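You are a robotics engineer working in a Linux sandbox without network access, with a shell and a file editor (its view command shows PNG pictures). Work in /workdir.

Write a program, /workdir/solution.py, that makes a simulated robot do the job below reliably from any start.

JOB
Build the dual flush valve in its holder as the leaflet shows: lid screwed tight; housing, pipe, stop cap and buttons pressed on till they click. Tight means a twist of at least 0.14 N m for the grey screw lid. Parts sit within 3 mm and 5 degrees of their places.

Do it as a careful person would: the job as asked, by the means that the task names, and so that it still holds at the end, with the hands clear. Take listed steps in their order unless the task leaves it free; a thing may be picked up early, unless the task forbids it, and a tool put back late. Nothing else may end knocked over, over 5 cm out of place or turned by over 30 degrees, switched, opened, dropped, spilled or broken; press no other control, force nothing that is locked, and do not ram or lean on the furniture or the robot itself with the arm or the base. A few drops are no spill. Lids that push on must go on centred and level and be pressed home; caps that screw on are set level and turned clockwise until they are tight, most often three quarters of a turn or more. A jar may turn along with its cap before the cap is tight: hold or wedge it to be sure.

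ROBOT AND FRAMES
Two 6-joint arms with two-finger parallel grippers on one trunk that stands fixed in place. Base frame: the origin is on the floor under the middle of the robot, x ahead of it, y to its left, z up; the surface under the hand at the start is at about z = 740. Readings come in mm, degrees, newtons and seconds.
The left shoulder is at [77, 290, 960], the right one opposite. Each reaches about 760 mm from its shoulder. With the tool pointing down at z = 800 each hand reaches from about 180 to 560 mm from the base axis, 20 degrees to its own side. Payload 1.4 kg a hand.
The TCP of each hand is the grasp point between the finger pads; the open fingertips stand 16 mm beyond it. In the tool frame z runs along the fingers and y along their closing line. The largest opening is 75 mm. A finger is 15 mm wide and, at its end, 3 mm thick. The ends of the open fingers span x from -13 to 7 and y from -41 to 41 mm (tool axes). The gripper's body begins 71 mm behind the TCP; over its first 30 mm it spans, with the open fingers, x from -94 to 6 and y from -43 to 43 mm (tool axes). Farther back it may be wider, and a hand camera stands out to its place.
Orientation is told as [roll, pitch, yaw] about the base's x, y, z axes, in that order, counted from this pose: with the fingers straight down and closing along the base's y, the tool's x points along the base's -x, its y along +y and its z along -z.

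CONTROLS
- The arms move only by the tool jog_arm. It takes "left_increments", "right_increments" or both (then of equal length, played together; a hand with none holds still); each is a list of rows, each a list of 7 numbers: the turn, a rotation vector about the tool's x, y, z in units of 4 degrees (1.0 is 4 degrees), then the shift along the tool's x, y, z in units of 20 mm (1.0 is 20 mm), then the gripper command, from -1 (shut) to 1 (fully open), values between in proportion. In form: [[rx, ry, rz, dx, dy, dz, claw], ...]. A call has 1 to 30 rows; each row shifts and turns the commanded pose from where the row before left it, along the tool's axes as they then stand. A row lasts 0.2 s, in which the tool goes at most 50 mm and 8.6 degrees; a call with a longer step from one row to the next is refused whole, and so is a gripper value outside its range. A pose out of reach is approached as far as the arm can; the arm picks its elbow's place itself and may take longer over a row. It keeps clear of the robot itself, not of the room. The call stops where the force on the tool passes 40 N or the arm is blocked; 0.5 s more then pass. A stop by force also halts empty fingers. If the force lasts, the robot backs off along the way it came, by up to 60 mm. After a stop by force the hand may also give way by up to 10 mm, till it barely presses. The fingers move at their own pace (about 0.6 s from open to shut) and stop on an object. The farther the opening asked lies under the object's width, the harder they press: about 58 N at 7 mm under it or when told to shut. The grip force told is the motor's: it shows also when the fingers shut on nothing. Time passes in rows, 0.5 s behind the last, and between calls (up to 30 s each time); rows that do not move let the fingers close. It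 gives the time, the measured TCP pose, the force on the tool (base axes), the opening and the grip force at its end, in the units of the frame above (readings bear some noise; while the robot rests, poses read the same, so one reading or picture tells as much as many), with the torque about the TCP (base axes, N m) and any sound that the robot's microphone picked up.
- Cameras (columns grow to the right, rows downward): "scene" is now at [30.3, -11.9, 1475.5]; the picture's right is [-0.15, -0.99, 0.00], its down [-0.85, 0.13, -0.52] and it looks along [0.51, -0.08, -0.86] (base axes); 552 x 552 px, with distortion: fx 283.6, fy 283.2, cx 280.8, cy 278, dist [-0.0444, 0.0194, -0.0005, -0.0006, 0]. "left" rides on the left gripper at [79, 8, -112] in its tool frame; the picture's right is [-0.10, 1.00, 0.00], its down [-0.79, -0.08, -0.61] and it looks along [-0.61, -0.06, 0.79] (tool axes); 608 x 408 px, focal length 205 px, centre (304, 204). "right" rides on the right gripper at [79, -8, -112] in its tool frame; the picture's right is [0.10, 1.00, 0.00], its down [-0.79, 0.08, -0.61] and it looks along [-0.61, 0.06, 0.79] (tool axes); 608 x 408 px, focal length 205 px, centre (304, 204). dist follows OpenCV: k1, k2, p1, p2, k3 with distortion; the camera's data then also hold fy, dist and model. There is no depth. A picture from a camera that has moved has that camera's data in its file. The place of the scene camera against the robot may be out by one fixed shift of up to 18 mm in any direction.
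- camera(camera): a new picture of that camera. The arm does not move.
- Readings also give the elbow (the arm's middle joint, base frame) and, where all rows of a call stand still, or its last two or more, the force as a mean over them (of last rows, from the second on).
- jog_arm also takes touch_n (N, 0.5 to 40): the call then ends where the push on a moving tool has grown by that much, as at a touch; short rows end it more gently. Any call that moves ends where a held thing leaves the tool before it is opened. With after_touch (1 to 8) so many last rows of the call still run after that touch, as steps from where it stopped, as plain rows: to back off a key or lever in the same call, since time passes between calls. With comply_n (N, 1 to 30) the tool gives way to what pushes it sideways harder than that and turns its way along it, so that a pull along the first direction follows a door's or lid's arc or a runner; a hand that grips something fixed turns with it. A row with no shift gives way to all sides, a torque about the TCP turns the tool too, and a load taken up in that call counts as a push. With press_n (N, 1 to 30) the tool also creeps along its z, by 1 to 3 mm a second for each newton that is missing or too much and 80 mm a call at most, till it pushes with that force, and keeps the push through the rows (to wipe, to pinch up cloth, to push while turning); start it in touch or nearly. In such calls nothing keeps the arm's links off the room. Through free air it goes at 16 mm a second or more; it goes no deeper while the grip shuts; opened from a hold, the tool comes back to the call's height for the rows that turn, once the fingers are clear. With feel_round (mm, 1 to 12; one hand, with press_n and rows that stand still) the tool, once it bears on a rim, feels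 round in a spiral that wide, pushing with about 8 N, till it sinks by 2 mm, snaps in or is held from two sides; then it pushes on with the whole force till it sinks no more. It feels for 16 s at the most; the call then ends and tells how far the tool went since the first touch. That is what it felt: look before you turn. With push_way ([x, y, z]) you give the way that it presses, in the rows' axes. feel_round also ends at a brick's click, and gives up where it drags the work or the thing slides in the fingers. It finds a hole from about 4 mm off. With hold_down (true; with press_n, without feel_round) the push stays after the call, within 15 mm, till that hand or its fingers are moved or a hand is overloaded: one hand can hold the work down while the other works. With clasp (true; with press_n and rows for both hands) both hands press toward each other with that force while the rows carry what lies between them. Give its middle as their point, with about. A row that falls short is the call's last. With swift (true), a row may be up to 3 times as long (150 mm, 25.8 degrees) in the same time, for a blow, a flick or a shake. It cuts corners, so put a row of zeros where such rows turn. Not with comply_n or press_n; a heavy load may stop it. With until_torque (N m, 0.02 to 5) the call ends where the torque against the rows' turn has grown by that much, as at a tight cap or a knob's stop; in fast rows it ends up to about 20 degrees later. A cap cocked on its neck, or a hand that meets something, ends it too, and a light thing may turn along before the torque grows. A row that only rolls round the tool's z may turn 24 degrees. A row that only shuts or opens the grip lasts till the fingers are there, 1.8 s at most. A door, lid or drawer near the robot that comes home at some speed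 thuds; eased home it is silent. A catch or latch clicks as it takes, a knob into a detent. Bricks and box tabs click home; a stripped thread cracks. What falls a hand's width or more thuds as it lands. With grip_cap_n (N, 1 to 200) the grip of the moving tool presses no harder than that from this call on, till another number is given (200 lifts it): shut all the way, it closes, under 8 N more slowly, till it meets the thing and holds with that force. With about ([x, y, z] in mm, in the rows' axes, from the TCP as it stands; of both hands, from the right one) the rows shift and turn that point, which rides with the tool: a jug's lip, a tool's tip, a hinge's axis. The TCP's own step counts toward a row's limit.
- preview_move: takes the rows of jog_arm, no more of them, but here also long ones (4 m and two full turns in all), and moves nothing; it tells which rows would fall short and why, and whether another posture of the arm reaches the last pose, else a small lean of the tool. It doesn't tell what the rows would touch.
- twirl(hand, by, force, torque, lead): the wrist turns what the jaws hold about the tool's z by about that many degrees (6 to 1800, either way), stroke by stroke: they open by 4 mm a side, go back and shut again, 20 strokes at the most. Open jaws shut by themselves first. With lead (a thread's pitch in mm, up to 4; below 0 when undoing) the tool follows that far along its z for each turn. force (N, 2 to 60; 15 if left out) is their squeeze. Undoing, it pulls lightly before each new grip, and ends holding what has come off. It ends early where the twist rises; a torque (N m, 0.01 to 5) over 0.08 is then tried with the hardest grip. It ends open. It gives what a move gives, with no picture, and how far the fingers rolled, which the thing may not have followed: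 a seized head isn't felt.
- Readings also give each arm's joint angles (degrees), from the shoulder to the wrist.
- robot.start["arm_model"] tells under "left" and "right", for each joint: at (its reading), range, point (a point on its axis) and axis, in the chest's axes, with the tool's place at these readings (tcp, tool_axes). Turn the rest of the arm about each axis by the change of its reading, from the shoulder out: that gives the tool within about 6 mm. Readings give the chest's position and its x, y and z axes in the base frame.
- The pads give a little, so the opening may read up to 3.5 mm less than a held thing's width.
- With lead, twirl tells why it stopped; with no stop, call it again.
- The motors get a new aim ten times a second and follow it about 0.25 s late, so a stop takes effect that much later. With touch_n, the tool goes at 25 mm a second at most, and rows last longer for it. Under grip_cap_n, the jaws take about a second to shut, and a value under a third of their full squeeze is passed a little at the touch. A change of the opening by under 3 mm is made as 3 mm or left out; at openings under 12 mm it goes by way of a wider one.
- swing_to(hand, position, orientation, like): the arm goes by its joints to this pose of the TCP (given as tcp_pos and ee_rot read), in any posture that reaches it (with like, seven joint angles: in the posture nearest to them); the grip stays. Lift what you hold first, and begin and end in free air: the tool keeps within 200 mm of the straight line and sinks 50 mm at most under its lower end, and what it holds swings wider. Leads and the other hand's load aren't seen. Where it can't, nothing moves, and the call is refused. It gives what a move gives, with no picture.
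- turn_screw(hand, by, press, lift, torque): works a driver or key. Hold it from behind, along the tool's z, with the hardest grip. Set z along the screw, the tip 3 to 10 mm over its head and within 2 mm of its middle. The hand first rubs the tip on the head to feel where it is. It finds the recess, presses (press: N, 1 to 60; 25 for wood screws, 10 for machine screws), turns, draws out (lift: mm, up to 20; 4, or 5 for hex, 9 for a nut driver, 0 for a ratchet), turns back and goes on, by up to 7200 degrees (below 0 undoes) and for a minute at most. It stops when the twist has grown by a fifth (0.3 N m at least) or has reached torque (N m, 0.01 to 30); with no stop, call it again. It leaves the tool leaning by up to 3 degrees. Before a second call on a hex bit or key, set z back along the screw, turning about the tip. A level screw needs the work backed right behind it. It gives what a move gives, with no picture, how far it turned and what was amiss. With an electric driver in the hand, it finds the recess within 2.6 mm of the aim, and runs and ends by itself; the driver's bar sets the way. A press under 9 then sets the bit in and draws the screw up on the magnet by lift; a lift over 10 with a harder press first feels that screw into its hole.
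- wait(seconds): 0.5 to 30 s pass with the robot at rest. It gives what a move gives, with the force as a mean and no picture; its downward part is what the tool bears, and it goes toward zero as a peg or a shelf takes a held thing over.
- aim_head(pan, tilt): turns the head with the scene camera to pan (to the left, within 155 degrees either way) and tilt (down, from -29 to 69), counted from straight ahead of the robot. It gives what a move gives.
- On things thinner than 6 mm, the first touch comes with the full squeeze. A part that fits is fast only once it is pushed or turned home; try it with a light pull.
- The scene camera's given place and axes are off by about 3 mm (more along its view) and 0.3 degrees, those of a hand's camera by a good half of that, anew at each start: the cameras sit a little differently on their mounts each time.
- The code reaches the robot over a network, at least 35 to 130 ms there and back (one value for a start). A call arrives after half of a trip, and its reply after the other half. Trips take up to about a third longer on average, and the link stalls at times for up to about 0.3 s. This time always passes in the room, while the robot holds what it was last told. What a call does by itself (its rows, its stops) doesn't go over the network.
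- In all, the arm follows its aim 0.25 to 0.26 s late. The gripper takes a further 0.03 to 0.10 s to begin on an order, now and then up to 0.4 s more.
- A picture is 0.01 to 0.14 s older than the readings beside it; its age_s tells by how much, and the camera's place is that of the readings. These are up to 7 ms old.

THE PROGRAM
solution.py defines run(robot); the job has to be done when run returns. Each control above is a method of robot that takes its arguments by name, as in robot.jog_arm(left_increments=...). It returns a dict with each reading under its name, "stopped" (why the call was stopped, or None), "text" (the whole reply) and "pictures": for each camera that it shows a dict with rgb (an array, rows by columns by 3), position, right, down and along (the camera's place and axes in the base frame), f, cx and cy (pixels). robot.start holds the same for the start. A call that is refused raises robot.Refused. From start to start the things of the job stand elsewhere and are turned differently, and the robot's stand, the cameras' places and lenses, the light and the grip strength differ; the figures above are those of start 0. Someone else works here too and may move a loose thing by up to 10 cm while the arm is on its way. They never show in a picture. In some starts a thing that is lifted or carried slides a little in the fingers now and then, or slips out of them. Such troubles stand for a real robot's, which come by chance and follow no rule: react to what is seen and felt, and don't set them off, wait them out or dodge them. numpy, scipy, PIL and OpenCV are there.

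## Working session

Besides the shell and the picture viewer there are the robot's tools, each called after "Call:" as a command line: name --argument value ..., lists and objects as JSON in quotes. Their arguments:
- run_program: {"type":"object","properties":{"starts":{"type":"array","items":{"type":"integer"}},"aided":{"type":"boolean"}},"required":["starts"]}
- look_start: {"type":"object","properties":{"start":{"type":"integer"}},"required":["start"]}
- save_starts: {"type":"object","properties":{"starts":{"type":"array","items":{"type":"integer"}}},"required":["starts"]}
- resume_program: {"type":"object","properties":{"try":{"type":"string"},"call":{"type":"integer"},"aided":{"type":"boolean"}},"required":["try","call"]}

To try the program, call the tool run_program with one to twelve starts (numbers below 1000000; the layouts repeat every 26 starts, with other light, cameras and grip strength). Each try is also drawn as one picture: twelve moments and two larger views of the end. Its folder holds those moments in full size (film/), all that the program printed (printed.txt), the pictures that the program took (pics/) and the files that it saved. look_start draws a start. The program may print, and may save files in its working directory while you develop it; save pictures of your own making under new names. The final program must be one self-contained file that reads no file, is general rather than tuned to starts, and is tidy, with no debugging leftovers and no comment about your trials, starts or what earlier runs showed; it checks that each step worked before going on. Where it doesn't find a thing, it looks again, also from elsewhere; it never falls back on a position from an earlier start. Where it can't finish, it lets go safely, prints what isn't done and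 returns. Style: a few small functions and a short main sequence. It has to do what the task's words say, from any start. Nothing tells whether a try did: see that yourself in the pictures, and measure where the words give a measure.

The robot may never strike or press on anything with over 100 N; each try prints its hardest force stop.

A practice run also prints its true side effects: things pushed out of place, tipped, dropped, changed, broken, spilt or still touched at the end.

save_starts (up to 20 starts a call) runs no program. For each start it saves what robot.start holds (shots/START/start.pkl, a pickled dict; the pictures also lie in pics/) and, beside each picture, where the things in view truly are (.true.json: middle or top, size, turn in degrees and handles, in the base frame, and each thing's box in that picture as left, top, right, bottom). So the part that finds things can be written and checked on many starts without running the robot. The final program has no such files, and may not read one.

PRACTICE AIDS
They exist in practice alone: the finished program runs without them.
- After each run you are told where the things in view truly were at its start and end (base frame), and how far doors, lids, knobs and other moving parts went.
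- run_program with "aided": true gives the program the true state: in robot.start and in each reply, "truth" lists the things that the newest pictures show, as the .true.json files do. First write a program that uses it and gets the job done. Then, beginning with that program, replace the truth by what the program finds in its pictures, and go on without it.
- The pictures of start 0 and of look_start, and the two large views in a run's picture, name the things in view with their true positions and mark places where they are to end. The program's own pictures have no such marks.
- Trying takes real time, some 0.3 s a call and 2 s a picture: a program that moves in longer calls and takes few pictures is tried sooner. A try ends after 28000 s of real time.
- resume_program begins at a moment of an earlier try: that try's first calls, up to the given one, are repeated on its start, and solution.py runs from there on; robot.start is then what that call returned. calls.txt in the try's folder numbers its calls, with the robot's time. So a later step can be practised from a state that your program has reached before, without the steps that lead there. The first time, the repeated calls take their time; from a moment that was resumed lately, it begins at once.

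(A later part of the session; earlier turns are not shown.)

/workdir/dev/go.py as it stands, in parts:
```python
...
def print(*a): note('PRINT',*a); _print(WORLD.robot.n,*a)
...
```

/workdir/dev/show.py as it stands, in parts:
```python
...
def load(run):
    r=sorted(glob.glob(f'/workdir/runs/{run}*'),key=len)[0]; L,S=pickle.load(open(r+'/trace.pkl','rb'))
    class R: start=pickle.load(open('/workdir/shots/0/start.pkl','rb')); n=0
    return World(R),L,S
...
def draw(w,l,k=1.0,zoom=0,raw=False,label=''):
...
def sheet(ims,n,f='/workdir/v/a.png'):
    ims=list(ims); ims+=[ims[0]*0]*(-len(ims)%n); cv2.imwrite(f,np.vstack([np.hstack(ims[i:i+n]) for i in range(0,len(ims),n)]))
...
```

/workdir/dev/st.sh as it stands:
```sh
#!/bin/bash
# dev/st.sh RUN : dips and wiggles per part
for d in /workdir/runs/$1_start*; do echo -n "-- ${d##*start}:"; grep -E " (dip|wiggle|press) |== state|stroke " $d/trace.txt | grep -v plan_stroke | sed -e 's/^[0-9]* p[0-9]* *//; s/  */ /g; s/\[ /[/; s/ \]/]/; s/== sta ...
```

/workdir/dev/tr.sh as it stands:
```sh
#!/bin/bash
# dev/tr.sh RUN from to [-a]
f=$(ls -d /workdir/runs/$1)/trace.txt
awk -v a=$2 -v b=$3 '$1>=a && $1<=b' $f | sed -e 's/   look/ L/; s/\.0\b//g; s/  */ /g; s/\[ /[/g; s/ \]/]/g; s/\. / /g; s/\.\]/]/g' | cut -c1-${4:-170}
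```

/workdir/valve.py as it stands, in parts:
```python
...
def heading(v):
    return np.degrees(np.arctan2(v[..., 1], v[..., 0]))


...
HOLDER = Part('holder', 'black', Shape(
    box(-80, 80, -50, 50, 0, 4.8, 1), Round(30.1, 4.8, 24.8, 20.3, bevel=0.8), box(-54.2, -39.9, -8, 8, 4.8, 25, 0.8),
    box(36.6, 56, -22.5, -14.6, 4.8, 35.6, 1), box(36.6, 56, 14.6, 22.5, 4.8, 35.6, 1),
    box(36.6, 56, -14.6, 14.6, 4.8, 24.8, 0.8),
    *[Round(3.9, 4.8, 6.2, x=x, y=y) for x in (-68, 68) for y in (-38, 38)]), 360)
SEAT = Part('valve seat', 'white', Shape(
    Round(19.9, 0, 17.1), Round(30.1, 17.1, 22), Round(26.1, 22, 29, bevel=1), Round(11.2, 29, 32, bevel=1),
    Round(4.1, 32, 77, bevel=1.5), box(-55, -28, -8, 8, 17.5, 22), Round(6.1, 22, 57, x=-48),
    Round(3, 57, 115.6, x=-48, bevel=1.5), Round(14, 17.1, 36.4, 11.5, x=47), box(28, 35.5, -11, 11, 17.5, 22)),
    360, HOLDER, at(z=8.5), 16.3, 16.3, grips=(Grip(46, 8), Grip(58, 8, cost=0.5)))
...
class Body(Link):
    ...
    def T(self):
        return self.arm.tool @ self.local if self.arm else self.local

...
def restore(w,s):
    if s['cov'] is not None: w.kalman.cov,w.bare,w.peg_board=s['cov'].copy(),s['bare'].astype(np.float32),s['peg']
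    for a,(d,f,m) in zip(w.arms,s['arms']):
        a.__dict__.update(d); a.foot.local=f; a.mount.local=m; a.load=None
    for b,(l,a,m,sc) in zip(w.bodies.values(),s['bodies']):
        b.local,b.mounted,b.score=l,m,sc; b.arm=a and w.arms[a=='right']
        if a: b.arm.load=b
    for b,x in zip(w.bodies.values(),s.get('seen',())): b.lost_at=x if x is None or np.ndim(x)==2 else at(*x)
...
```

```bash
cd /workdir && dev/tr.sh 026_start7 470 600 170 | grep -v "^[0-9]* p[0-9]* *\(settle\|slide\)"
```

```text
471 p126 stroke 0.34 0.00 [447, 50, 886]
476 p126 stroke 0.21 2.00 [447, 50, 886]
481 p126 stroke 0.19 2.00 [447, 50, 886]
486 p126 stroke 0.21 2.00 [447, 50, 886]
491 p126 stroke 0.22 -1.00 [467, 60, 889]
492 p126 TROUBLE in stroke the fingers missed the lid
492 p126 PRINT Trying again: the fingers missed the lid.
495 p126 plan_stroke right 75 105.00 30.00
497 p127 L screw lid 0.31 base 0.69 gap 70 off [-0.3 0.3 5.9] err [-1.9 -0.9 5.2] true [447, 50, 886] 0 1.00
504 p127 stroke 0.13 2.00 [447, 50, 886]
509 p127 stroke 0.19 2.00 [447, 50, 886]
511 p127 said ['stopped in row 12 (right hand): the held thing left the tool; the commanded pose is now the measured one']
512 p127 TROUBLE in stroke stopped in row 12 (right hand): the held thing left the tool; the commanded pose is now the measured one
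512 p127 PRINT Trying again: stopped in row 12 (right hand): the held thing left the tool; the commanded pose is now the measured one.
515 p127 plan_stroke right 75 105.00 30.00
517 p128 L screw lid 0.31 base 0.67 gap 70 off [-0.3 0.3 5.9] err [-1.9 -0.9 5.2] true [447, 50, 886] 0 1.00
526 p128 stroke 0.19 2.00 [447, 50, 886]
528 p128 said ['stopped in row 12 (right hand): the held thing left the tool; the commanded pose is now the measured one']
529 p128 TROUBLE in stroke stopped in row 12 (right hand): the held thing left the tool; the commanded pose is now the measured one
529 p128 PRINT Trying again: stopped in row 12 (right hand): the held thing left the tool; the commanded pose is now the measured one.
532 p128 plan_stroke right 75 105.00 30.00
534 p129 L screw lid 0.31 base 0.69 gap 70 off [-0.3 0.3 5.9] err [-1.9 -0.9 5.2] true [447, 50, 886] 0 1.00
540 p129 stroke 0.34 1.00 [447, 50, 886]
543 p129 said ["right hand out of reach, approached as far as the arm can: row 1 (row 1: the arm can't take that pose from this posture; short by 0 mm and 3 degrees)"]
546 p129 stroke 0.37 0.00 [447, 50, 886]
551 p129 stroke 0.39 0.00 [447, 50, 886]
553 p129 said ['stopped in row 12 (right hand): the held thing left the tool; the commanded pose is now the measured one']
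554 p129 TROUBLE in stroke stopped in row 12 (right hand): the held thing left the tool; the commanded pose is now the measured one
554 p129 PRINT Trying again: stopped in row 12 (right hand): the held thing left the tool; the commanded pose is now the measured one.
557 p129 plan_stroke right 75 105.00 30.00
559 p130 L screw lid 0.34 base 0.69 gap 70 off [-0.3 0.3 5.9] err [-1.9 -0.9 5.2] true [447, 50, 886] 0 1.00
566 p130 stroke 0.37 1.00 [447, 50, 886]
568 p130 said ['stopped in row 12 (right hand): the held thing left the tool; the commanded pose is now the measured one']
569 p130 TROUBLE in stroke stopped in row 12 (right hand): the held thing left the tool; the commanded pose is now the measured one
569 p130 PRINT Trying again: stopped in row 12 (right hand): the held thing left the tool; the commanded pose is now the measured one.
572 p130 plan_stroke right 75 105.00 30.00
574 p131 L screw lid 0.32 base 0.70 gap 70 off [-0.3 0.3 6] err [-1.9 -0.9 5.2] true [447, 50, 886] 0 1.00
582 p131 stroke 0.34 1.00 [447, 50, 886]
587 p131 stroke 0.38 0.00 [447, 50, 886]
592 p131 stroke 0.37 0.00 [447, 50, 886]
597 p131 stroke 0.31 0.00 [447, 50, 886]
```

```bash
cd /workdir && for s in 1 2 5 6 7 15; do echo "-- $s"; awk '/== state screw lid/{f=1} /== state small/{f=0} f' runs/026_start$s/trace.txt | grep -E "stroke|PRINT|look|said" | grep -v TROUBLE | tail -n +7 | sed -e 's/   look screw lid/ L/; s/\.0\b//g; s/  */ /g; s/^[0-9]* p[0-9]* *//; s/stopped in row.*left the tool.*/LEFT/; s/^stroke //; s/\.00//; s/err \[[^]]*\]//' | grep -v "^said" | cut -c1-100 | tr '\n' '|'; echo; done
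```

```text
-- 1
L 0.76 base 0.71 gap 57 off [ 0.1 -0.1 12.7]  true [447, -50, 899] 2 1|L 0.60 base 0.69 gap 57 off [ 0.6 -0.2 5. ]  true [447, -50, 892] 0 1|L 0.73 base 0.71 gap 67 off [-0.3 0.2 5.6]  true [447, -50, 892] 0 1|L 0.75 base 0.73 gap 67 off [-0.3 0.2 5.6]  true [447, -50, 892] 0 1|plan_stroke right 90 120 15.00|L 0.71 base 0.78 gap 70 off [-0. 0.2 5.9]  true [447, -50, 892] 0 1|0.16 -89 [447, -50, 891]|0.11 -178 [447, -50, 890]|0.13 93 [447, -50, 889]|0.12 3 [447, -50, 889]|0.13 -86 [447, -50, 888]|0.13 -175 [447, -50, 887]|0.08 95 [447, -50, 887]|0.32 8 [447, -50, 886]|0.45 -1 [447, -50, 886]|L 0.68 base 0.72 gap 70 off [0.2 0.3 0.1]  true [447, -50, 886] 0 -1|
-- 2
L 0.72 base None gap 57 off [ 0.2 0.3 12.4]  true [447, -150, 897] 1 91|L 0.72 base None gap 57 off [ 0.7 -0.1 12.4]  true [447, -150, 897] 2 91|L 0.76 base None gap 57 off [-0.4 1. 6.3]  true [447, -150, 892] 0 90|L 0.77 base None gap 67 off [0.4 0.2 5.4]  true [447, -150, 892] 0 91|L 0.75 base None gap 67 off [0.3 0.4 4.9]  true [447, -150, 892] 0 91|plan_stroke right 90 135 0.00|L 0.77 base 0.77 gap 70 off [0.1 0.1 5.8]  true [447, -150, 892] 0 91|0.10 2 [447, -150, 891]|0.11 -88 [447, -150, 890]|0.10 -177 [447, -150, 889]|0.12 94 [447, -150, 889]|0.09 5 [447, -150, 888]|0.16 -85 [447, -150, 887]|0.07 -174 [447, -150, 887]|0.29 98 [447, -150, 886]|PRINT Trying again: LEFT|plan_stroke right 90 135 0.00|L 0.45 base 0.71 gap 70 off [0.1 0.1 5.8]  true [447, -150, 886] 0 91|0.42 89 [447, -150, 886]|PRINT Trying again: LEFT|plan_stroke right 90 135 0.00|L 0.43 base 0.71 gap 70 off [0. 0.1 5.8]  true [447, -150, 886] 0 90|0.37 89 [447, -150, 886]|0.42 89 [447, -150, 886]|0.44 89 [447, -150, 886]|0.28 90 [447, -150, 886]|0.40 90 [447, -150, 886]|0.19 90 [447, -150, 886]|0.39 89 [447, -150, 886]|0.51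 90 [447, -151, 886]|L 0.79 base 0.69 gap 70 off [ 0. -0.1 -0.5]  true [447, -151, 886] 0 90|
-- 5
L 0.77 base 0.74 gap 57 off [ 0.7 0.1 13. ]  true [498, -151, 900] 1 89|L 0.75 base 0.79 gap 57 off [0. 0.5 5. ]  true [498, -151, 892] 0 89|L 0.82 base 0.78 gap 67 off [-0.1 1. 5.9]  true [497, -150, 892] 0 89|L 0.76 base 0.80 gap 67 off [-0.1 1. 5.5]  true [497, -150, 892] 0 89|plan_stroke right 90 120 7.50|L 0.72 base 0.75 gap 70 off [-0. 0.6 6. ]  true [497, -150, 892] 0 89|0.10 -1 [498, -150, 891]|0.09 -89 [498, -150, 890]|0.09 -178 [498, -150, 890]|0.06 93 [498, -150, 889]|0.09 3 [498, -150, 888]|0.10 -86 [497, -150, 887]|0.11 -175 [497, -150, 887]|0.19 97 [498, -150, 886]|0.24 84 [498, -150, 886]|0.29 84 [498, -150, 886]|0.18 85 [496, -150, 886]|1.74 84 [497, -150, 886]|0.47 84 [498, -150, 886]|L 0.76 base 0.57 gap 70 off [ 0.5 0.5 -0. ]  true [498, -150, 886] 0 84|
-- 6
L 0.69 base 0.74 gap 57 off [ 0.2 0.3 12.3]  true [448, -49, 898] 0 -90|L 0.63 base 0.76 gap 57 off [-0.4 -0.5 6.3]  true [447, -50, 892] 0 -90|L 0.65 base 0.78 gap 67 off [-0.1 -0.2 6.1]  true [447, -50, 892] 0 -90|L 0.62 base 0.75 gap 67 off [-0.2 -0.3 6.1]  true [447, -50, 892] 0 -90|plan_stroke right 75 105 15.00|L 0.58 base 0.57 gap 70 off [-0.2 -0.3 6. ]  true [447, -50, 892] 0 -90|0.10 -165 [447, -50, 891]|0.09 120 [447, -50, 890]|0.13 46 [447, -50, 890]|0.12 -29 [448, -50, 889]|0.13 -103 [448, -50, 889]|0.12 -178 [448, -50, 888]|0.16 108 [448, -50, 887]|0.10 33 [448, -50, 887]|0.11 -42 [448, -50, 886]|0.35 -91 [447, -50, 886]|0.38 -91 [447, -50, 886]|L 0.60 base 0.63 gap 70 off [-0.5 -0.1 -0.5]  true [447, -50, 886] 0 -91|
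-- 7
L 0.78 base 0.87 gap 57 off [ 0.3 0.2 12.1]  true [448, 49, 899] 2 1|L 0.78 base 0.86 gap 57 off [0.6 0.5 5.6]  true [448, 49, 892] 0 1|L 0.78 base 0.85 gap 67 off [-0.1 0.8 5.4]  true [447, 50, 892] 0 1|L 0.78 base 0.87 gap 67 off [-0. 1. 5.1]  true [447, 50, 892] 0 1|plan_stroke right 75 105 30.00|L 0.82 base 0.73 gap 70 off [-0.3 0.4 5.9]  true [447, 50, 892] 0 1|0.11 -73 [447, 50, 891]|0.13 -147 [447, 50, 890]|0.17 139 [447, 50, 890]|0.13 65 [447, 50, 889]|0.12 -9 [447, 50, 889]|0.14 -83 [447, 50, 888]|0.12 -157 [447, 50, 887]|0.13 129 [447, 50, 887]|0.09 55 [447, 50, 886]|0.34 0 [447, 50, 886]|0.21 2 [447, 50, 886]|0.19 2 [447, 50, 886]|0.21 2 [447, 50, 886]|0.22 -1 [467, 60, 889]|PRINT Trying again: the fingers missed the lid.|plan_stroke right 75 105 30.00|L 0.31 base 0.69 gap 70 off [-0.3 0.3 5.9]  true [447, 50, 886] 0 1|0.13 2 [447, 50, 886]|0.19 2 [447, 50, 886]|PRINT Trying again: LEFT|plan_stroke right 75 105 30.00|L 0.31 base 0.67 gap 70 off [-0.3 0.3 5.9]  true [447, 50, 886] 0 1|0.19 2 [447, 50, 886]|PRINT Trying again: LEFT|plan_stroke right 75 105 30.00|L 0.31 base 0.69 gap 70 off [-0.3 0.3 5.9]  true [447, 50, 886] 0 1|0.34 1 [447, 50, 886]|0.37 0 [447, 50, 886]|0.39 0 [447, 50, 886]|PRINT Trying again: LEFT|plan_stroke right 75 105 30.00|L 0.34 base 0.69 gap 70 off [-0.3 0.3 5.9]  true [447, 50, 886] 0 1|0.37 1 [447, 50, 886]|PRINT Trying again: LEFT|plan_stroke right 75 105 30.00|L 0.32 base 0.70 gap 70 off [-0.3 0.3 6. ]  true [447, 50, 886] 0 1|0.34 1 [447, 50, 886]|0.38 0 [447, 50, 886]|0.37 0 [447, 50, 886]|0.31 0 [447, 50, 886]|0.42 0 [447, 50, 886]|0.23 2 [447, 50, 886]|0.38 0 [447, 50, 886]|0.36 0 [447, 50, 886]|0.40 0 [447, 50, 886]|0.41 0 [447, 50, 886]|L 0.86 base 0.73 gap 70 off [-0.3 -0.1 -0.1]  true [447, 50, 886] 0 0|
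-- 15
L 0.60 base None gap 74  true [294, -21, 751] 0 178|L 0.65 base None gap 74  true [294, -21, 751] 0 178|L 0.71 base None gap 57  true [291, -23, 787] 0 178|L 0.76 base 0.66 gap 57 off [-2.9 1. 33.1]  true [418, -138, 920] 1 48|L 0.79 base 0.66 gap 57 off [-0.1 0.1 16.1]  true [421, -139, 903] 1 47|L 0.77 base 0.67 gap 57 off [ 0.2 -0.6 10.6]  true [421, -139, 897] 2 47|L 0.77 base 0.70 gap 57 off [ 0.5 0.4 11.6]  true [422, -138, 899] 1 46|L 0.67 base 0.67 gap 57 off [-0.1 -0. 5. ]  true [421, -139, 892] 1 46|L 0.78 base 0.67 gap 67 off [ 0.3 -0.5 5.6]  true [422, -139, 892] 0 46|L 0.71 base 0.67 gap 67 off [ 0.4 -0.4 5.5]  true [422, -139, 892] 0 46|plan_stroke right 90 90 7.50|L 0.75 base 0.64 gap 70 off [ 0. -0.2 5.9]  true [422, -139, 892] 0 46|0.12 -43 [422, -140, 891]|0.10 -132 [422, -140, 890]|0.08 139 [422, -140, 889]|0.10 50 [422, -140, 889]|0.13 -39 [422, -140, 888]|0.11 -128 [422, -140, 887]|0.13 144 [422, -140, 887]|0.30 56 [423, -140, 886]|0.20 46 [422, -140, 886]|PRINT Trying again: LEFT|plan_stroke right 90 90 7.50|L 0.39 base 0.63 gap 70 off [-0.1 -0.1 5.9]  true [423, -139, 886] 0 46|0.28 46 [422, -140, 886]|0.39 45 [422, -140, 886]|0.37 45 [422, -140, 886]|0.22 46 [423, -140, 886]|0.42 45 [422, -140, 886]|0.46 45 [422, -140, 886]|0.40 45 [422, -140, 886]|0.41 45 [422, -140, 886]|L 0.71 base 0.66 gap 70 off [ 0. 0.1 -0. ]  true [422, -140, 886] 0 45|
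```

```bash
cd /workdir && dev/tr.sh 026_start8 238 268 170; grep -n "housing" runs/026_start8/trace.txt | head -3 | cut -c1-600; echo; dev/tr.sh 026_start15 690 864 150 | grep -v "settle\|slide" | head -70
```

```text
238 p63 dip [-0.8 -1.3 31.3]
239 p63 slide [-0.3 -0.4 26.7]
240 p64 L ring weight 0.82 base 0.80 gap 33 off [-0.4 -0.4 26.8] err [-6.9 -1.3 -1.6] true [497, -199, 873] 3 48.00
241 p64 slide [0.2 0.1 12.8]
242 p64 wiggle [-4.6 -0.9 1.3]
245 p65 L ring weight 0.48 base 0.89 gap 43 off [-0 -0.2 0.8] err [-5.8 -0.1 0.4] true [496, -200, 845] 0 48.00
247 p66 L ring weight 0.63 base 0.90 gap 43 off [0.2 0.1 1.3] err [-5.7 0.2 0.9] true [496, -200, 845] 0 48.00
247 p66 == state housing
247 p66 plan housing left tilt 142 [0 0 58] [334.3 -108.4]
251 p67 L housing 0.73 base 0.58 gap 75 err [-6.7 0 0.7] true [716, -9, 768] 90 -54.00
256 p68 L housing 0.60 base None gap 75 err [-8.9 -1.6 0.7] true [719, -7, 768] 90 -53.00
259 p69 L housing 0.05 base None gap 75 err [-93 -59.4 -0.4] true [803, 51, 769] 90 -146.00
259 p69 PRINT Trying again: the housing is not where it was.
264 p70 TROUBLE in plan no arm can bring the housing to its place
264 p70 PRINT Trying again: no arm can bring the housing to its place.
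267 p70 TROUBLE in plan no arm can bring the housing to its place
267 p70 PRINT Trying again: no arm can bring the housing to its place.
1:24 p12 [('holder', 0.84), ('valve sea', 0.82, [-8.0, -1.0, -1.0]), ('seal wash', 1.03, [-9.0, -2.0, 0.0]), ('lift tube', 0.83, [-8.0, -2.0, -1.0]), ('blue floa', 0.98, [-8.0, -0.0, -1.0]), ('ring weig', 0.92, [-8.0, -2.0, 0.0]), ('housing', 0.86, [-10.0, 0.0, 1.0]), ('green flo', 0.96, [-9.0, -2.0, -0.0]), ('stop cap', 0.83, [-9.0, -1.0, -1.0]), ('overflow ', 0.99, [-9.0, -2.0, -0.0]), ('screw lid', 0.83, [-7.0, 1.0, 0.0]), ('small but', 0.81, [-8.0, -0.0, 4.0]), ('large but', 0.8, [-8.0, 1.0, 4.0])]
100:247 p66 == state housing
101:247 p66 plan housing left tilt 142 [ 0.  0. 58.] [ 334.3 -108.4]

690 p148 L screw lid 0.71 base 0.66 gap 70 off [0 0.1 -0] err [-13.2 6.5 -0] true [422, -140, 886] 0 45.00
690 p148 == state small button
690 p148 plan small button right tilt 7 [15.2 0 13.3] False
692 p149 L small button 0.74 base None gap 32 JUMP 4.67 err [-10.1 5.5 4.4] true [544, -89, 748] 0 -33.00
696 p150 L small button 0.77 base None gap 32 err [-9.7 5.5 4.4] true [544, -89, 748] 0 -33.00
700 p151 L small button 0.76 base None gap 32 err [-9.4 5.4 4.4] true [544, -89, 748] 0 -33.00
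703 p152 L small button 0.70 base None gap 17 JUMP 6.16 err [-0.1 0.2 7.5] true [547, -87, 793] 1 -32.00
705 p153 L small button 0.66 base 0.77 gap 17 off [-2.8 -5.2 29.3] err [-12.5 3.9 7.6] true [429, -132, 923] 1 45.00
708 p154 L small button 0.77 base 0.63 gap 17 off [2.8 -0.4 17.2] err [-11 3.4 7.6] true [433, -127, 911] 0 45.00
711 p155 L small button 0.76 base 0.64 gap 17 off [0.2 -0 11.7] err [-10.6 2.9 7.8] true [430, -126, 905] 0 45.00
721 p156 L small button 0.77 base 0.65 gap 17 off [0.3 0.8 11.5] err [-11.5 2.7 7.5] true [431, -125, 905] 1 45.00
725 p157 L small button 0.73 base 0.64 gap 17 off [0.5 0.4 11.6] err [-11.4 3.4 7.5] true [431, -126, 905] 1 45.00
726 p157 dip [0.2 0.7 10.8]
728 p158 L small button 0.76 base 0.63 gap 17 off [0.4 0.4 11] err [-11.7 3.4 6.9] true [431, -126, 905] 2 45.00
735 p159 L small button 0.66 base 0.65 gap 17 off [0.8 0.8 11.8] err [-11.3 3 7.5] true [431, -125, 905] 2 46.00
742 p160 L small button 0.70 base 0.59 gap 17 off [0.4 0.4 11.4] err [-10.6 3.6 7] true [430, -126, 905] 3 46.00
743 p160 dip [0.1 1 10.6]
745 p161 L small button 0.74 base 0.62 gap 17 off [0.2 0.5 10.7] err [-12 3.7 6.4] true [431, -126, 905] 3 46.00
746 p161 wiggle [0 -0.1 10.5]
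747 p162 L small button 0.73 base 0.63 gap 17 off [0.7 0.5 11.3] err [-11.4 3.7 6.8] true [431, -126, 905] 3 46.00
756 p163 L small button 0.74 base 0.65 gap 17 off [-0.3 0.8 11.5] err [-11.2 3.1 6.7] true [430, -125, 905] 3 46.00
764 p164 L small button 0.68 base 0.67 gap 17 off [-0.3 1.1 11.5] err [-11.3 3.5 6.6] true [430, -125, 905] 3 47.00
765 p164 dip [-0 1.6 10.7]
767 p165 L small button 0.78 base 0.71 gap 17 off [-0.3 0.9 10.5] err [-12.2 3.9 5.7] true [430, -125, 905] 4 47.00
775 p166 L small button 0.79 base 0.73 gap 17 off [1.5 -0.3 11.4] err [-10.7 3.2 5.4] true [431, -126, 906] 1 46.00
776 p166 dip [1.3 -0.1 10.7]
778 p167 L small button 0.83 base 0.74 gap 17 off [1.6 -0.2 11.1] err [-11.7 3.2 5.2] true [432, -126, 906] 1 46.00
779 p167 wiggle [1.9 0.6 11]
780 p168 L small button 0.82 base 0.74 gap 17 off [1.6 0 11.2] err [-11.6 3.3 5.2] true [432, -126, 906] 1 46.00
790 p169 L small button 0.80 base 0.73 gap 17 off [1.9 -0.1 12] err [-11.4 2.4 6.8] true [432, -125, 905] 0 46.00
800 p170 L small button 0.82 base 0.74 gap 17 off [1.7 0.1 11.6] err [-10.5 2.5 6.5] true [431, -125, 905] 0 46.00
808 p171 L small button 0.78 base 0.73 gap 17 off [1 0.7 12.4] err [-11.3 3.2 7.2] true [431, -125, 905] 0 46.00
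809 p171 dip [1 0.8 11.3]
811 p172 L small button 0.81 base 0.77 gap 17 off [0.9 0.7 11.3] err [-11.5 3.1 6.4] true [431, -125, 905] 0 46.00
820 p173 L small button 0.79 base 0.74 gap 17 off [1.1 0.7 12.2] err [-11.1 3.3 7] true [431, -125, 905] 1 46.00
821 p173 dip [0.5 0.9 11.4]
823 p174 L small button 0.78 base 0.78 gap 17 off [0.8 0.7 11.3] err [-11.6 3.2 6.4] true [431, -125, 905] 1 46.00
824 p174 wiggle [1.5 1.7 12.2]
825 p175 L small button 0.73 base 0.73 gap 17 off [0.8 0.8 11.8] err [-11.3 3.1 6.8] true [431, -125, 905] 1 46.00
835 p176 L small button 0.78 base 0.56 gap 17 off [-0.2 1.5 12.4] err [-12.3 4.1 7.2] true [431, -125, 905] 2 46.00
836 p176 dip [-0.5 2.6 11.7]
838 p177 L small button 0.76 base 0.67 gap 17 off [-0 1.3 11.1] err [-12.3 3.8 6.1] true [431, -125, 905] 2 46.00
848 p178 L small button 0.71 base 0.74 gap 17 off [1.9 -0.1 12.5] err [-10.3 2.4 7.3] true [431, -125, 905] 2 46.00
856 p179 L small button 0.70 base 0.74 gap 17 off [2 -0.3 12.4] err [-10.2 2.3 7.2] true [431, -125, 905] 2 46.00
857 p179 dip [1.9 -0.4 11.8]
859 p180 L small button 0.70 base 0.73 gap 17 off [1.9 -0.3 11.5] err [-10.5 2.1 6.6] true [431, -125, 905] 2 46.00
860 p180 wiggle [1.6 1 11.4]
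861 p181 L small button 0.75 base 0.69 gap 17 off [1.8 -0 11.5] err [-10.5 2.5 6.4] true [431, -125, 905] 2 46.00
861 p181 PRINT Trying again: the small button does not go on.
```

```bash
cd /workdir && cat > /tmp/z.py <<'E'
import sys; sys.path.insert(0,'/workdir/dev'); sys.path.insert(0,'/workdir')
from show import *
w,L,S=load(sys.argv[1]); ids=[int(a) for a in sys.argv[3:]]; k=float(sys.argv[2])
sheet([draw(w,L[i-1],k,380,r,str(i)) for r in (True,False) for i in ids],len(ids))
E
python /tmp/z.py 026_start15 6 149 151 152 155
```

```text
(no output)
```

View /workdir/v/a.png

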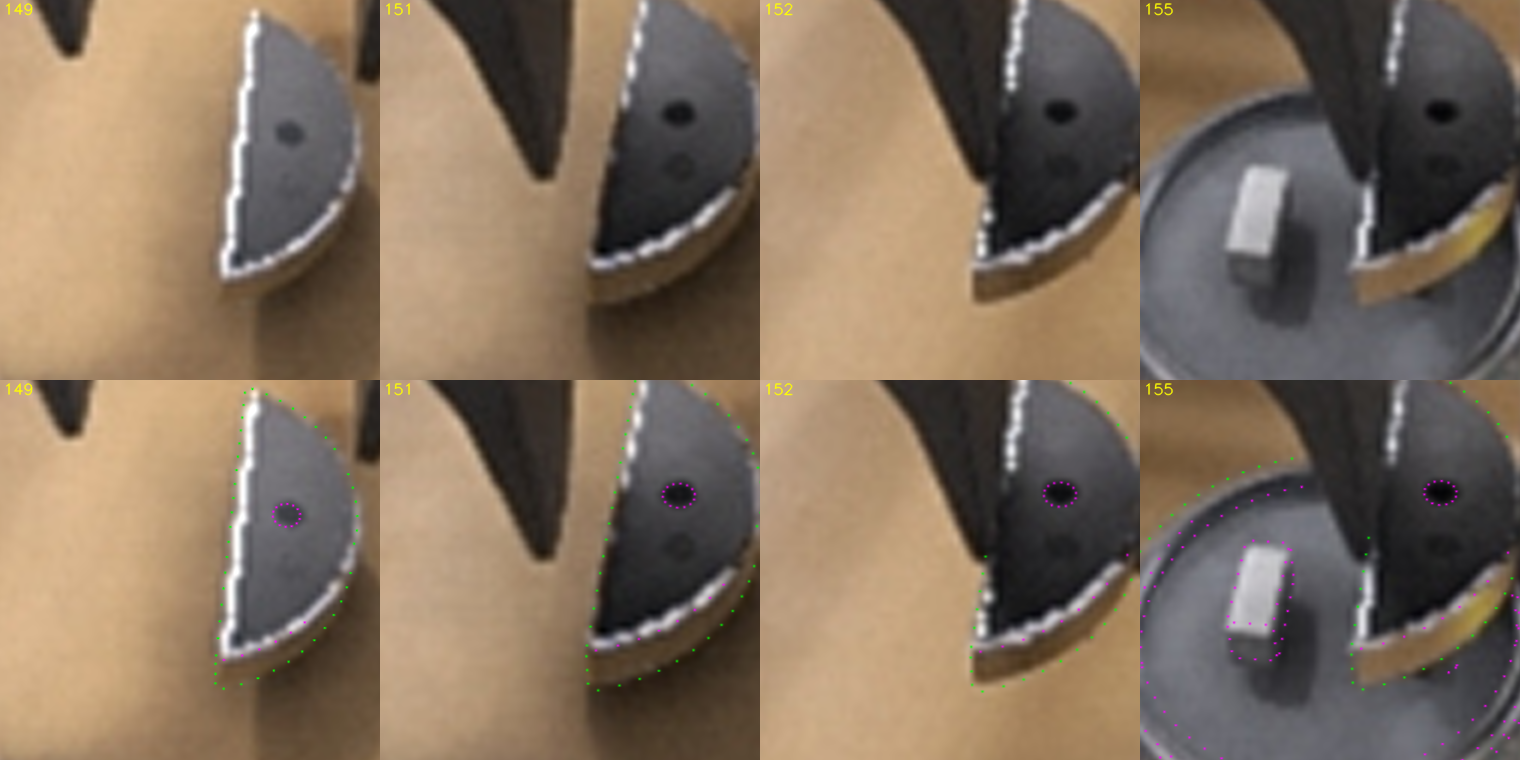

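```bash
cd /workdir && cat dev/slides.py | head -30; python dev/slides.py 026 2>&1 | tail -30; python dev/show.py 026_start8 67-69
```

```text
"""python dev/slides.py RUN...: changes of the held part's true centre in the tool frame, between looks"""
import sys,glob; sys.path.insert(0,'/workdir/dev'); from show import *
for run in sys.argv[1:]:
  for r in sorted(glob.glob(f'/workdir/runs/{run}*')):
    w,L,S=load(r.split('/')[-1]); prev=None
    for i,l in enumerate(L):
        restore(w,l['state']); a=w.arms[l['arm']=='right']; b=a.load
        if not b or b.part.name not in l['truth']: prev=None; continue
        t=l['truth'][b.part.name]; err=b.centre-t['centre']; loc=twist(b.local); c=apply(inv(a.tool),np.array(t['centre'],float))
        if prev and prev[0] is b:
            d=twist(b.local@inv(prev[2])); de=a.tool[:3,:3].T@(err-prev[1]); dc=apply(b.local,b.shape.middle)-apply(prev[2],b.shape.middle)
            if length(dc-de)>4 or length(d[:2])>3 or abs(tilt_of(b.T)-t['tilt'])>3:
                print(r.split('/')[-1][:11],i+1,b.part.name[:8],'est turn',d[:3],'est shift',dc,'d err',de,'tilt',round(tilt_of(b.T)),t['tilt'],'down',-a.tool[2,:3],'sc %.2f'%(l['scores'].get(b.part.name) or 0))
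        prev=(b,err,b.local)
026_start1 34 lift tub est turn [0.1 0.2 0. ] est shift [ 0.  -0.  -0.1] d err [ 5.1 -3.9  0.9] tilt 1 1 down [-0. -0.  1.] sc 0.66
026_start1 66 housing est turn [-0.1 -0.2 -0.1] est shift [ 0.  -0.  -0.2] d err [ 4.8  0.4 -2.8] tilt 90 90 down [0.5 0.  0.9] sc 0.71
026_start1 104 overflow est turn [ 0.1  0.3 -0. ] est shift [ 0.1 -0.  -0.4] d err [ 2.2  4.5 -0.2] tilt 1 1 down [0.3 0.  1. ] sc 0.87
026_start1 114 screw li est turn [ 0.   1.1 -0.1] est shift [ 0.1 -0.1  0.2] d err [-6.9  5.4  3. ] tilt 1 0 down [0.4 0.  0.9] sc 0.73
026_start1 142 large bu est turn [-0.2  0.5  0.1] est shift [0.2 0.  0.4] d err [-3.9  4.7  2.9] tilt 1 0 down [ 0.4 -0.   0.9] sc 0.79
026_start15 57 blue flo est turn [-0.8  0.  -0.6] est shift [ 0.5 -0.1 12. ] d err [-0.5 -1.9  0.3] tilt 0 2 down [-0.  0.  1.] sc 0.85
026_start15 153 small bu est turn [ 0.   0.6 -0.1] est shift [-0.   0.1 -0.2] d err [-11.3   6.2   1.6] tilt 1 1 down [ 0.1 -0.   1. ] sc 0.66
026_start15 165 small bu est turn [ 0.3  5.1 -0.3] est shift [-0.2 -0.1  0. ] d err [-0.8  0.4  1. ] tilt 6 4 down [0.1 0.  1. ] sc 0.78
026_start2 60 ring wei est turn [-0.1 -0.6  0. ] est shift [-0.   0.   0.1] d err [-0.1  0.3 -0.1] tilt 1 4 down [-0.1  0.   1. ] sc 0.84
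026_start2 61 ring wei est turn [-0.  -0.4  0. ] est shift [0.  0.  0.1] d err [-0.2  0.   0.2] tilt 1 4 down [-0.1  0.   1. ] sc 0.80
026_start2 62 ring wei est turn [-0.  -0.4 -0. ] est shift [-0.   0.   0.1] d err [ 0.3  0.1 -0.4] tilt 1 5 down [-0.1 -0.   1. ] sc 0.82
026_start2 63 ring wei est turn [-0.   0.2 -0. ] est shift [-0.  -0.   0.1] d err [0.4 0.2 0.5] tilt 1 5 down [-0.1 -0.   1. ] sc 0.78
026_start2 87 green fl est turn [ 0.1 -0.4  0. ] est shift [-0.1  0.   0.1] d err [-3.7  9.1  3. ] tilt 1 2 down [-0.2 -0.   1. ] sc 0.82
026_start3 45 seal was est turn [0. 0. 0.] est shift [ 0.1 -0.   0.2] d err [-153.4  187.4    3.6] tilt 0 16 down [ 0.4 -0.   0.9] sc 0.00
026_start3 46 seal was est turn [ 0. -0.  0.] est shift [ 0.  -0.   0.1] d err [ 7.  -1.1  9.8] tilt 0 16 down [ 0.4 -0.   0.9] sc 0.00
026_start3 47 seal was est turn [ 0. -0.  0.] est shift [ 0.  0. -0.] d err [ 4.3  0.6 11.6] tilt 2 16 down [0.4 0.  0.9] sc 0.00
026_start3 55 seal was est turn [0.  0.  0.1] est shift [-0.1  0.   0.2] d err [ 0.2 -0.9 -0.9] tilt 5 12 down [0.2 0.1 1. ] sc 0.00
026_start5 43 seal was est turn [ 0. -0. -0.] est shift [-0.   0.  -0.3] d err [ 0.3 -0.3  0.7] tilt 1 179 down [ 0.3 -0.   1. ] sc 0.00
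026_start5 44 seal was est turn [0. 0. 0.] est shift [ 0.  -0.  -0.2] d err [-0.6 -0.8 -0.3] tilt 0 179 down [0.3 0.  1. ] sc 0.00
026_start5 45 seal was est turn [0. 0. 0.] est shift [-0.1 -0.   0.1] d err [ 0.8  0.7 -0.4] tilt 0 180 down [ 0.3 -0.   1. ] sc 0.00
026_start5 52 lift tub est turn [ 0.2 -0.5 -0. ] est shift [-0.  -0.   0.2] d err [ 35.9 147.1 -76.2] tilt 1 0 down [0.1 0.  1. ] sc 0.75
026_start5 53 lift tub est turn [-0.   0.2  0. ] est shift [-0.   0.  -0.1] d err [ 0.6 -0.5 14.3] tilt 1 0 down [0.1 0.  1. ] sc 0.72
026_start5 55 lift tub est turn [-0.  -0.1 -0. ] est shift [0. 0. 0.] d err [ -34.4 -149.3   95.6] tilt 0 0 down [0.1 0.  1. ] sc 0.69
026_start5 102 green fl est turn [0.8 9.2 1.3] est shift [ 1.  -0.1  2.5] d err [ 0.7 -0.4  2.7] tilt 9 1 down [0.7 0.  0.7] sc 0.92
026_start5 103 green fl est turn [-0.9 -0.5 -1. ] est shift [-0.2  0.  -0.1] d err [-1.3  0.3 -0.4] tilt 0 9 down [0.8 0.  0.6] sc 0.85
026_start5 104 green fl est turn [ 0.1 -0.2  0.1] est shift [ 0.1  0.  -0. ] d err [ 0.9 -0.1  0.6] tilt 0 8 down [0.8 0.  0.6] sc 0.91
026_start5 105 green fl est turn [-1.1 -0.3 -1.1] est shift [-0.2  0.1  0.2] d err [-0.4 -0.1  0.6] tilt 1 8 down [ 0.8 -0.   0.6] sc 0.84
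026_start6 84 housing est turn [ 0.3  2.  -0.3] est shift [1.8 0.1 1. ] d err [ 1.5 -1.6 -8.1] tilt 1 2 down [-0.9  0.   0.5] sc 0.51
026_start6 155 large bu est turn [0.2 0.3 0.2] est shift [ 0.3 -0.1 -0.4] d err [ 5.8  1.2 -3.6] tilt 1 1 down [ 0.6 -0.   0.8] sc 0.75
026_start7 151 large bu est turn [-0.2  0.4 -0. ] est shift [-0.  0. -0.] d err [ 0.3 -0.  -0.6] tilt 0 4 down [0.2 0.  1. ] sc 0.77
```

View /workdir/v/a.png

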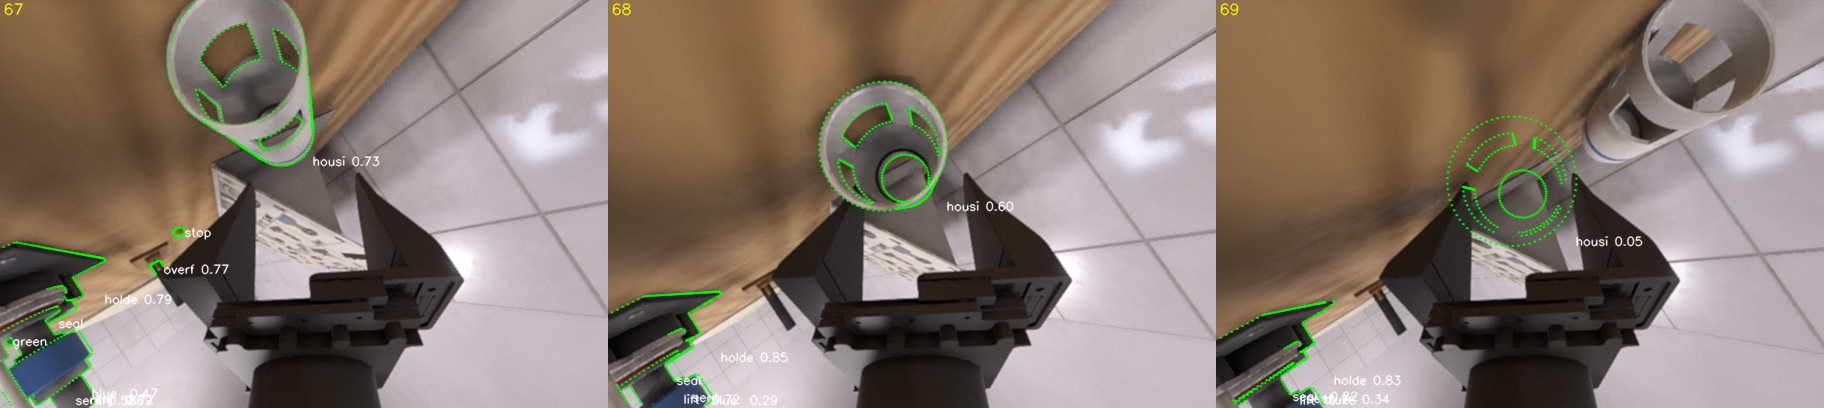

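```bash
cd /workdir && dev/tr.sh 026_start6 255 310 150 | grep -v "settle\|slide"; echo; dev/tr.sh 026_start5 345 400 150 | grep -v "settle"; dev/st.sh 026 700
```

```text
256 p75 L ring weight 0.67 base 0.66 gap 43 off [0.1 -0.6 -0.5] err [12.7 -3.1 -1.1] true [448, -50, 845] 0 140.00
256 p75 == state housing
256 p75 plan housing left tilt 60 [0 0 81] [325 0]
259 p76 L housing 0.78 base 0.77 gap 73 err [13.9 -3.1 0.5] true [465, 201, 768] 90 -179.00
263 p77 L housing 0.73 base 0.69 gap 73 JUMP 32.37 err [12.9 -2.8 1.1] true [465, 201, 768] 90 -179.00
263 p77 PRINT Trying again: the housing lies differently.
266 p77 plan housing left tilt 60 [-0 0 81] [325 0]
268 p78 L housing 0.73 base 0.79 gap 73 err [13 -3.3 1.1] true [465, 201, 768] 90 -179.00
271 p79 L housing 0.75 base 0.78 gap 73 JUMP 11.43 err [12.5 -3.1 1.2] true [465, 201, 768] 90 -179.00
271 p79 PRINT Trying again: the housing lies differently.
274 p79 plan housing left tilt 60 [0 0 81] [325 0]
276 p80 L housing 0.79 base 0.78 gap 73 err [12.3 -3 1.2] true [465, 201, 768] 90 -179.00
279 p81 L housing 0.75 base 0.78 gap 73 err [12.3 -3 1.3] true [465, 201, 768] 90 -179.00
281 p82 L housing 0.74 base 0.65 gap 73 err [12.3 -3 1.3] true [465, 201, 768] 90 -179.00
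284 p83 L housing 0.69 base 0.78 gap 56 err [12 -3.4 0.8] true [464, 201, 804] 90 -43.00
286 p84 L housing 0.51 base 0.77 gap 56 JUMP 6.69 err [16.5 1.2 6.3] true [311, -2, 825] 2 61.00
291 p84 plan housing right tilt 15 [0 0 79.5] False
294 p85 L housing 0.53 base 0.84 gap 73 JUMP 6.19 err [13.8 -2.3 -0.2] true [306, -4, 797] 0 60.00
297 p86 L housing 0.64 base 0.73 gap 73 err [13.7 -2.2 -0.2] true [306, -4, 797] 0 60.00
299 p87 L housing 0.65 base 0.75 gap 73 err [13.7 -2.2 -0.2] true [306, -4, 797] 0 60.00
302 p88 L housing 0.67 base 0.76 gap 56 err [13.9 -3 0.5] true [305, -5, 830] 0 60.00
304 p89 L housing 0.66 base 0.76 gap 56 off [0.7 2.2 126.5] err [12.9 -3.6 -0.2] true [448, -47, 954] 0 0.00
306 p90 L housing 0.66 base 0.77 gap 56 off [0.3 -1.8 110.6] err [12.4 -3.3 -0.1] true [448, -51, 938] 0 -1.00
309 p91 L housing 0.53 base 0.74 gap 56 off [0.9 0.4 15.3] err [12.3 -3.7 -0.4] true [449, -49, 843] 0 -1.00

351 p102 L green float 0.92 base 0.84 gap 29 JUMP 4.55 off [0.3 -0.7 58.6] err [-3 -2.3 -2.6] true [497, -198, 880] 1 -75.00
356 p103 L green float 0.85 base 0.82 gap 29 off [1.1 -0 62.7] err [-3.3 -1.8 -1.4] true [498, -200, 883] 9 -73.00
366 p104 L green float 0.91 base 0.82 gap 29 off [1.1 -0.2 61.6] err [-3.2 -1.9 -2.5] true [498, -200, 883] 8 -75.00
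367 p104 dip [-1.9 0.1 51.1]
368 p104 slide [0.4 -0.2 50.1]
369 p105 L green float 0.84 base 0.80 gap 29 off [0.1 0.8 49.6] err [-3.1 -1.1 -2.5] true [497, -200, 871] 8 -74.00
370 p105 slide [2 5.7 43.8]
371 p105 wiggle [-5.6 2 -2.3]
373 p105 press [-5.5 3.9 -2.1] False
376 p106 L green float 0.76 base 0.41 gap 39 JUMP 5.56 off [-5.5 1.1 -0.2] err [-3.2 -1.6 -1.3] true [492, -199, 820] 0 -77.00
378 p107 L green float 0.71 base 0.56 gap 39 off [-5.2 1.1 -0.2] err [-3.1 -1.7 -1.3] true [492, -199, 820] 0 -77.00
378 p107 PRINT Trying again: the green float does not sit right.
381 p107 plan green float right tilt 15 [-0 -0 17.8] False
384 p108 L green float 0.66 base 0.31 gap 46 off [-5.9 -0.1 -0.1] err [-3.9 -2.8 -1.2] true [492, -199, 820] 0 -77.00
388 p109 L green float 0.75 base 0.28 gap 46 off [-5.9 -0.2 -0.1] err [-3.9 -2.9 -1.2] true [492, -199, 820] 0 -77.00
391 p110 L green float 0.68 base None gap 46 off [-5.8 -0.2 -0.1] err [-3.9 -2.9 -1.2] true [492, -199, 820] 0 -77.00
393 p110 slide [-1.8 -0.8 -0.2]
395 p110 press [-2.1 0.1 -0.7] False
398 p111 L green float 0.83 base None gap 39 off [-1.2 0.2 -0.9] err [-2.7 -3.5 -2] true [495, -198, 820] 0 -79.00
400 p112 L green float 0.77 base 0.28 gap 39 off [-1.2 0.3 -0.8] err [-2.8 -3.6 -1.8] true [495, -198, 820] 0 -79.00
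400 p112 == state stop cap
400 p112 plan stop cap right tilt 0 [0 0 9] False
-- 1:| seat d[-0.5 0.7 11.5] p | washer | tube d[-1.7 -0.7 37.1] p | blue d[-0.7 -0.2 65.2] p | ring d[-1.1 -0.7 32.8] w[-1 -1.7 1.1] | housing d[0.5 -0.2 6] P | green d[-1.6 0.7 51.1] p | cap d[-0.7 0.1 6.7] P | pipe d[-1.8 -1.3 7.8] P | lid d[0.3 -0.1 11.3] p 0.16 0.11 0.13 0.12 0.13 0.13 0.08 0.32 0.45 | small d[-0.4 -0.2 7.9] d[-0.8 -0.1 8.3] w[0.5 1 2.1] P | large d[0.3 -0.3 2.4] P 

-- 15:| seat d[-1.6 -0.4 10.2] p | washer | tube d[-0.8 -0.4 37.6] p | blue d[-1.6 -0.9 60.7] p | ring d[-1.7 -0.9 31.8] | housing d[3 1.1 7.7] d[0 0.5 5.4] w[-1.1 0.7 6] d[-0.1 1 2.5] P | green d[-0.5 0.3 50.6] w[-0.1 0.4 -0.6] p | cap d[-0.6 -0.3 3.1] P | pipe d[-1.3 -1.5 7.1] P | lid d[-0 -0.3 4.8] p 0.12 0.10 0.08 0.10 0.13 0.11 0.13 0.30 0.20 TROUBLE in  0.28 0.39 0.37 0.22 0.42 0.46 0.40 0.41 | small d[0.2 0.7 10.8] d[0.1 1 10.6] w[0 -0.1 10.5] d[-0 1.6 10.7] d[1.3 -0.1 10.7] w[1.9 0.6 11] d[1 0.8 11.3] d[0.5 0.9 11.4] w[1.5 1.7 12.2] d[-0.5 2.6 11.7] d[1.9 -0.4 11.8] w[1.6 1 11.4] 

-- 2:| seat d[-1.7 -0.9 10] p | washer | tube d[-1.7 -0.3 36.8] p | blue d[-1.2 -0.2 62.4] p | ring d[-1.8 -1.5 30.9] w[-3.4 1.2 1.8] | housing d[-0.6 -0.8 2.3] P | green d[-0.6 -1 54.9] p | cap d[-1.6 -2.1 1] P | pipe d[-1.6 0.1 9.5] P | lid d[-1 0.7 6.4] p 0.10 0.11 0.10 0.12 0.09 0.16 0.07 0.29 TROUBLE in  0.42 TROUBLE in  0.37 0.42 0.44 0.28 0.40 0.19 0.39 0.51 | small d[-0.2 -0.2 3.3] P | large d[-0.6 -0.1 2.2] P 

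-- 3:| seat d[0.4 -0.2 15.3] p | washer 

-- 5:| seat d[-0.2 0.1 15.6] d[-0.4 0 15.6] w[-2.2 -0.8 0.9] p | washer | tube d[-1.9 -0.4 38.3] p | blue d[-0.6 0.1 63.3] p | ring d[-0.4 0.3 33.5] | housing d[-0.4 -0.2 2.2] P | green d[-1.9 0.1 51.1] w[-5.6 2 -2.3] p p | cap d[-0.4 0.1 6.2] P | pipe d[1.5 -0.1 12.1] P | lid d[-0.3 0.1 8.7] p 0.10 0.09 0.09 0.06 0.09 0.10 0.11 0.19 0.24 0.29 0.18 1.74 0.47 | small d[-0.4 -0.3 7.9] P | large d[0.2 0.4 4.5] P 

-- 6:| seat d[-1.1 0.7 8] w[0.6 3.3 -0.4] p | washer | tube d[0.1 0.6 40.3] p | blue d[-0.5 0.3 66.4] w[-0.5 0.7 -0.3] p | ring d[-0.4 -0.7 32.1] | housing d[-1.6 -1 1.5] P | green d[-0.5 0 56.4] w[-1.4 -0.7 13.8] | cap d[-0.2 -0.6 6.4] P | pipe d[-1.1 -0.5 10] P | lid d[-0.7 0.1 6.4] p 0.10 0.09 0.13 0.12 0.13 0.12 0.16 0.10 0.11 0.35 0.38 | small d[-0.1 0.5 6.3] P | large d[-0.3 0.5 9.3] d[-0.7 -0.1 3.2] P 

-- 7:| seat d[-0.5 -0.1 12.2] p | washer | tube d[-1.1 -1.4 36.4] w[0.4 0.6 0.5] p | blue d[-0.8 -0.6 63.3] p | ring d[-0.7 0.9 32.4] | housing d[-0.1 -0.2 6.2] d[0.4 -0.4 6.6] P | green d[-0.9 0.3 53.7] p | cap d[0 -0.5 6] P | pipe d[-1.3 -1.6 9.4] P | lid d[-0.8 0.9 5.7] p 0.11 0.13 0.17 0.13 0.12 0.14 0.12 0.13 0.09 0.34 0.21 0.19 0.21 0.22 TROUBLE in  0.13 0.19 TROUBLE in  0.19 TROUBLE in  0.34 0.37 0.39 TROUBLE in  0.37 TROUBLE in  0.34 0.38 0.37 0.31 0.42 0.23 0.38 0.36 0.40 0.41 | small d[-0.6 -0.1 3.4] P | large d[-0.9 0.9 0.3] P 

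-- 8:| seat d[-0.6 0.1 12.1] w[-0.8 -0.4 -0.5] p | washer | tube d[-1 -0.4 37.9] p | blue d[-1.1 -0.3 60.9] p | ring d[-0.8 -1.3 31.3] w[-4.6 -0.9 1.3] | housing 
```

```bash
cd /workdir && python - <<'E'
import sys; sys.path.insert(0,'dev'); sys.path.insert(0,'.')
from show import *
w,L,S=load('026_start5'); prev=None
for i,l in enumerate(L):
    t=l['truth'].get('valve seat'); restore(w,l['state'])
    if t and (t['centre'],t['yaw'],t['tilt'])!=prev and w.bodies[SEAT].known: prev=(t['centre'],t['yaw'],t['tilt']); print(i+1,l['body'],prev,'est',round(heading(w.bodies[SEAT].T[:3,0]),1),'holder',round(heading(w.bodies[HOLDER].T[:3,0]),1))
E
python dev/show.py 026_start5 101 106 112 165 -r
```

```text
6 None ([627.0, 8.0, 798.0], 43.0, 0) est 42.8 holder 89.9
22 valve seat ([625.0, 9.0, 822.0], 44.0, 1) est 44.1 holder 90.2
23 valve seat ([494.0, -146.0, 835.0], 89.0, 2) est 88.7 holder 90.1
24 valve seat ([500.0, -145.0, 828.0], 90.0, 0) est 90.4 holder 90.1
25 valve seat ([498.0, -148.0, 825.0], 90.0, 0) est 90.0 holder 90.1
26 valve seat ([499.0, -149.0, 825.0], 90.0, 0) est 89.7 holder 90.1
27 valve seat ([496.0, -148.0, 822.0], 91.0, 2) est 90.5 holder 90.1
28 valve seat ([501.0, -147.0, 825.0], 90.0, 0) est 90.4 holder 90.1
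29 valve seat ([498.0, -148.0, 827.0], 90.0, 0) est 90.1 holder 90.1
30 valve seat ([496.0, -148.0, 822.0], 91.0, 2) est 90.8 holder 90.0
31 valve seat ([497.0, -148.0, 806.0], 90.0, 0) est 89.8 holder 90.0
38 None ([497.0, -147.0, 806.0], 90.0, 0) est 90.3 holder 90.1
66 blue float ([496.0, -147.0, 806.0], 90.0, 0) est 90.1 holder 90.0
77 ring weight ([497.0, -147.0, 806.0], 90.0, 0) est 90.1 holder 90.0
105 green float ([497.0, -147.0, 806.0], 89.0, 0) est 89.8 holder 89.9
106 green float ([497.0, -148.0, 806.0], 84.0, 0) est 89.8 holder 89.9
111 green float ([498.0, -147.0, 806.0], 87.0, 0) est 89.9 holder 90.1
131 overflow pipe ([497.0, -148.0, 806.0], 88.0, 0) est 91.3 holder 90.2
132 overflow pipe ([497.0, -147.0, 806.0], 88.0, 0) est 91.4 holder 90.3
141 screw lid ([498.0, -148.0, 806.0], 88.0, 0) est 91.3 holder 90.4
142 screw lid ([497.0, -147.0, 806.0], 88.0, 0) est 91.3 holder 90.4
145 screw lid ([498.0, -147.0, 806.0], 82.0, 0) est 91.3 holder 90.4
```

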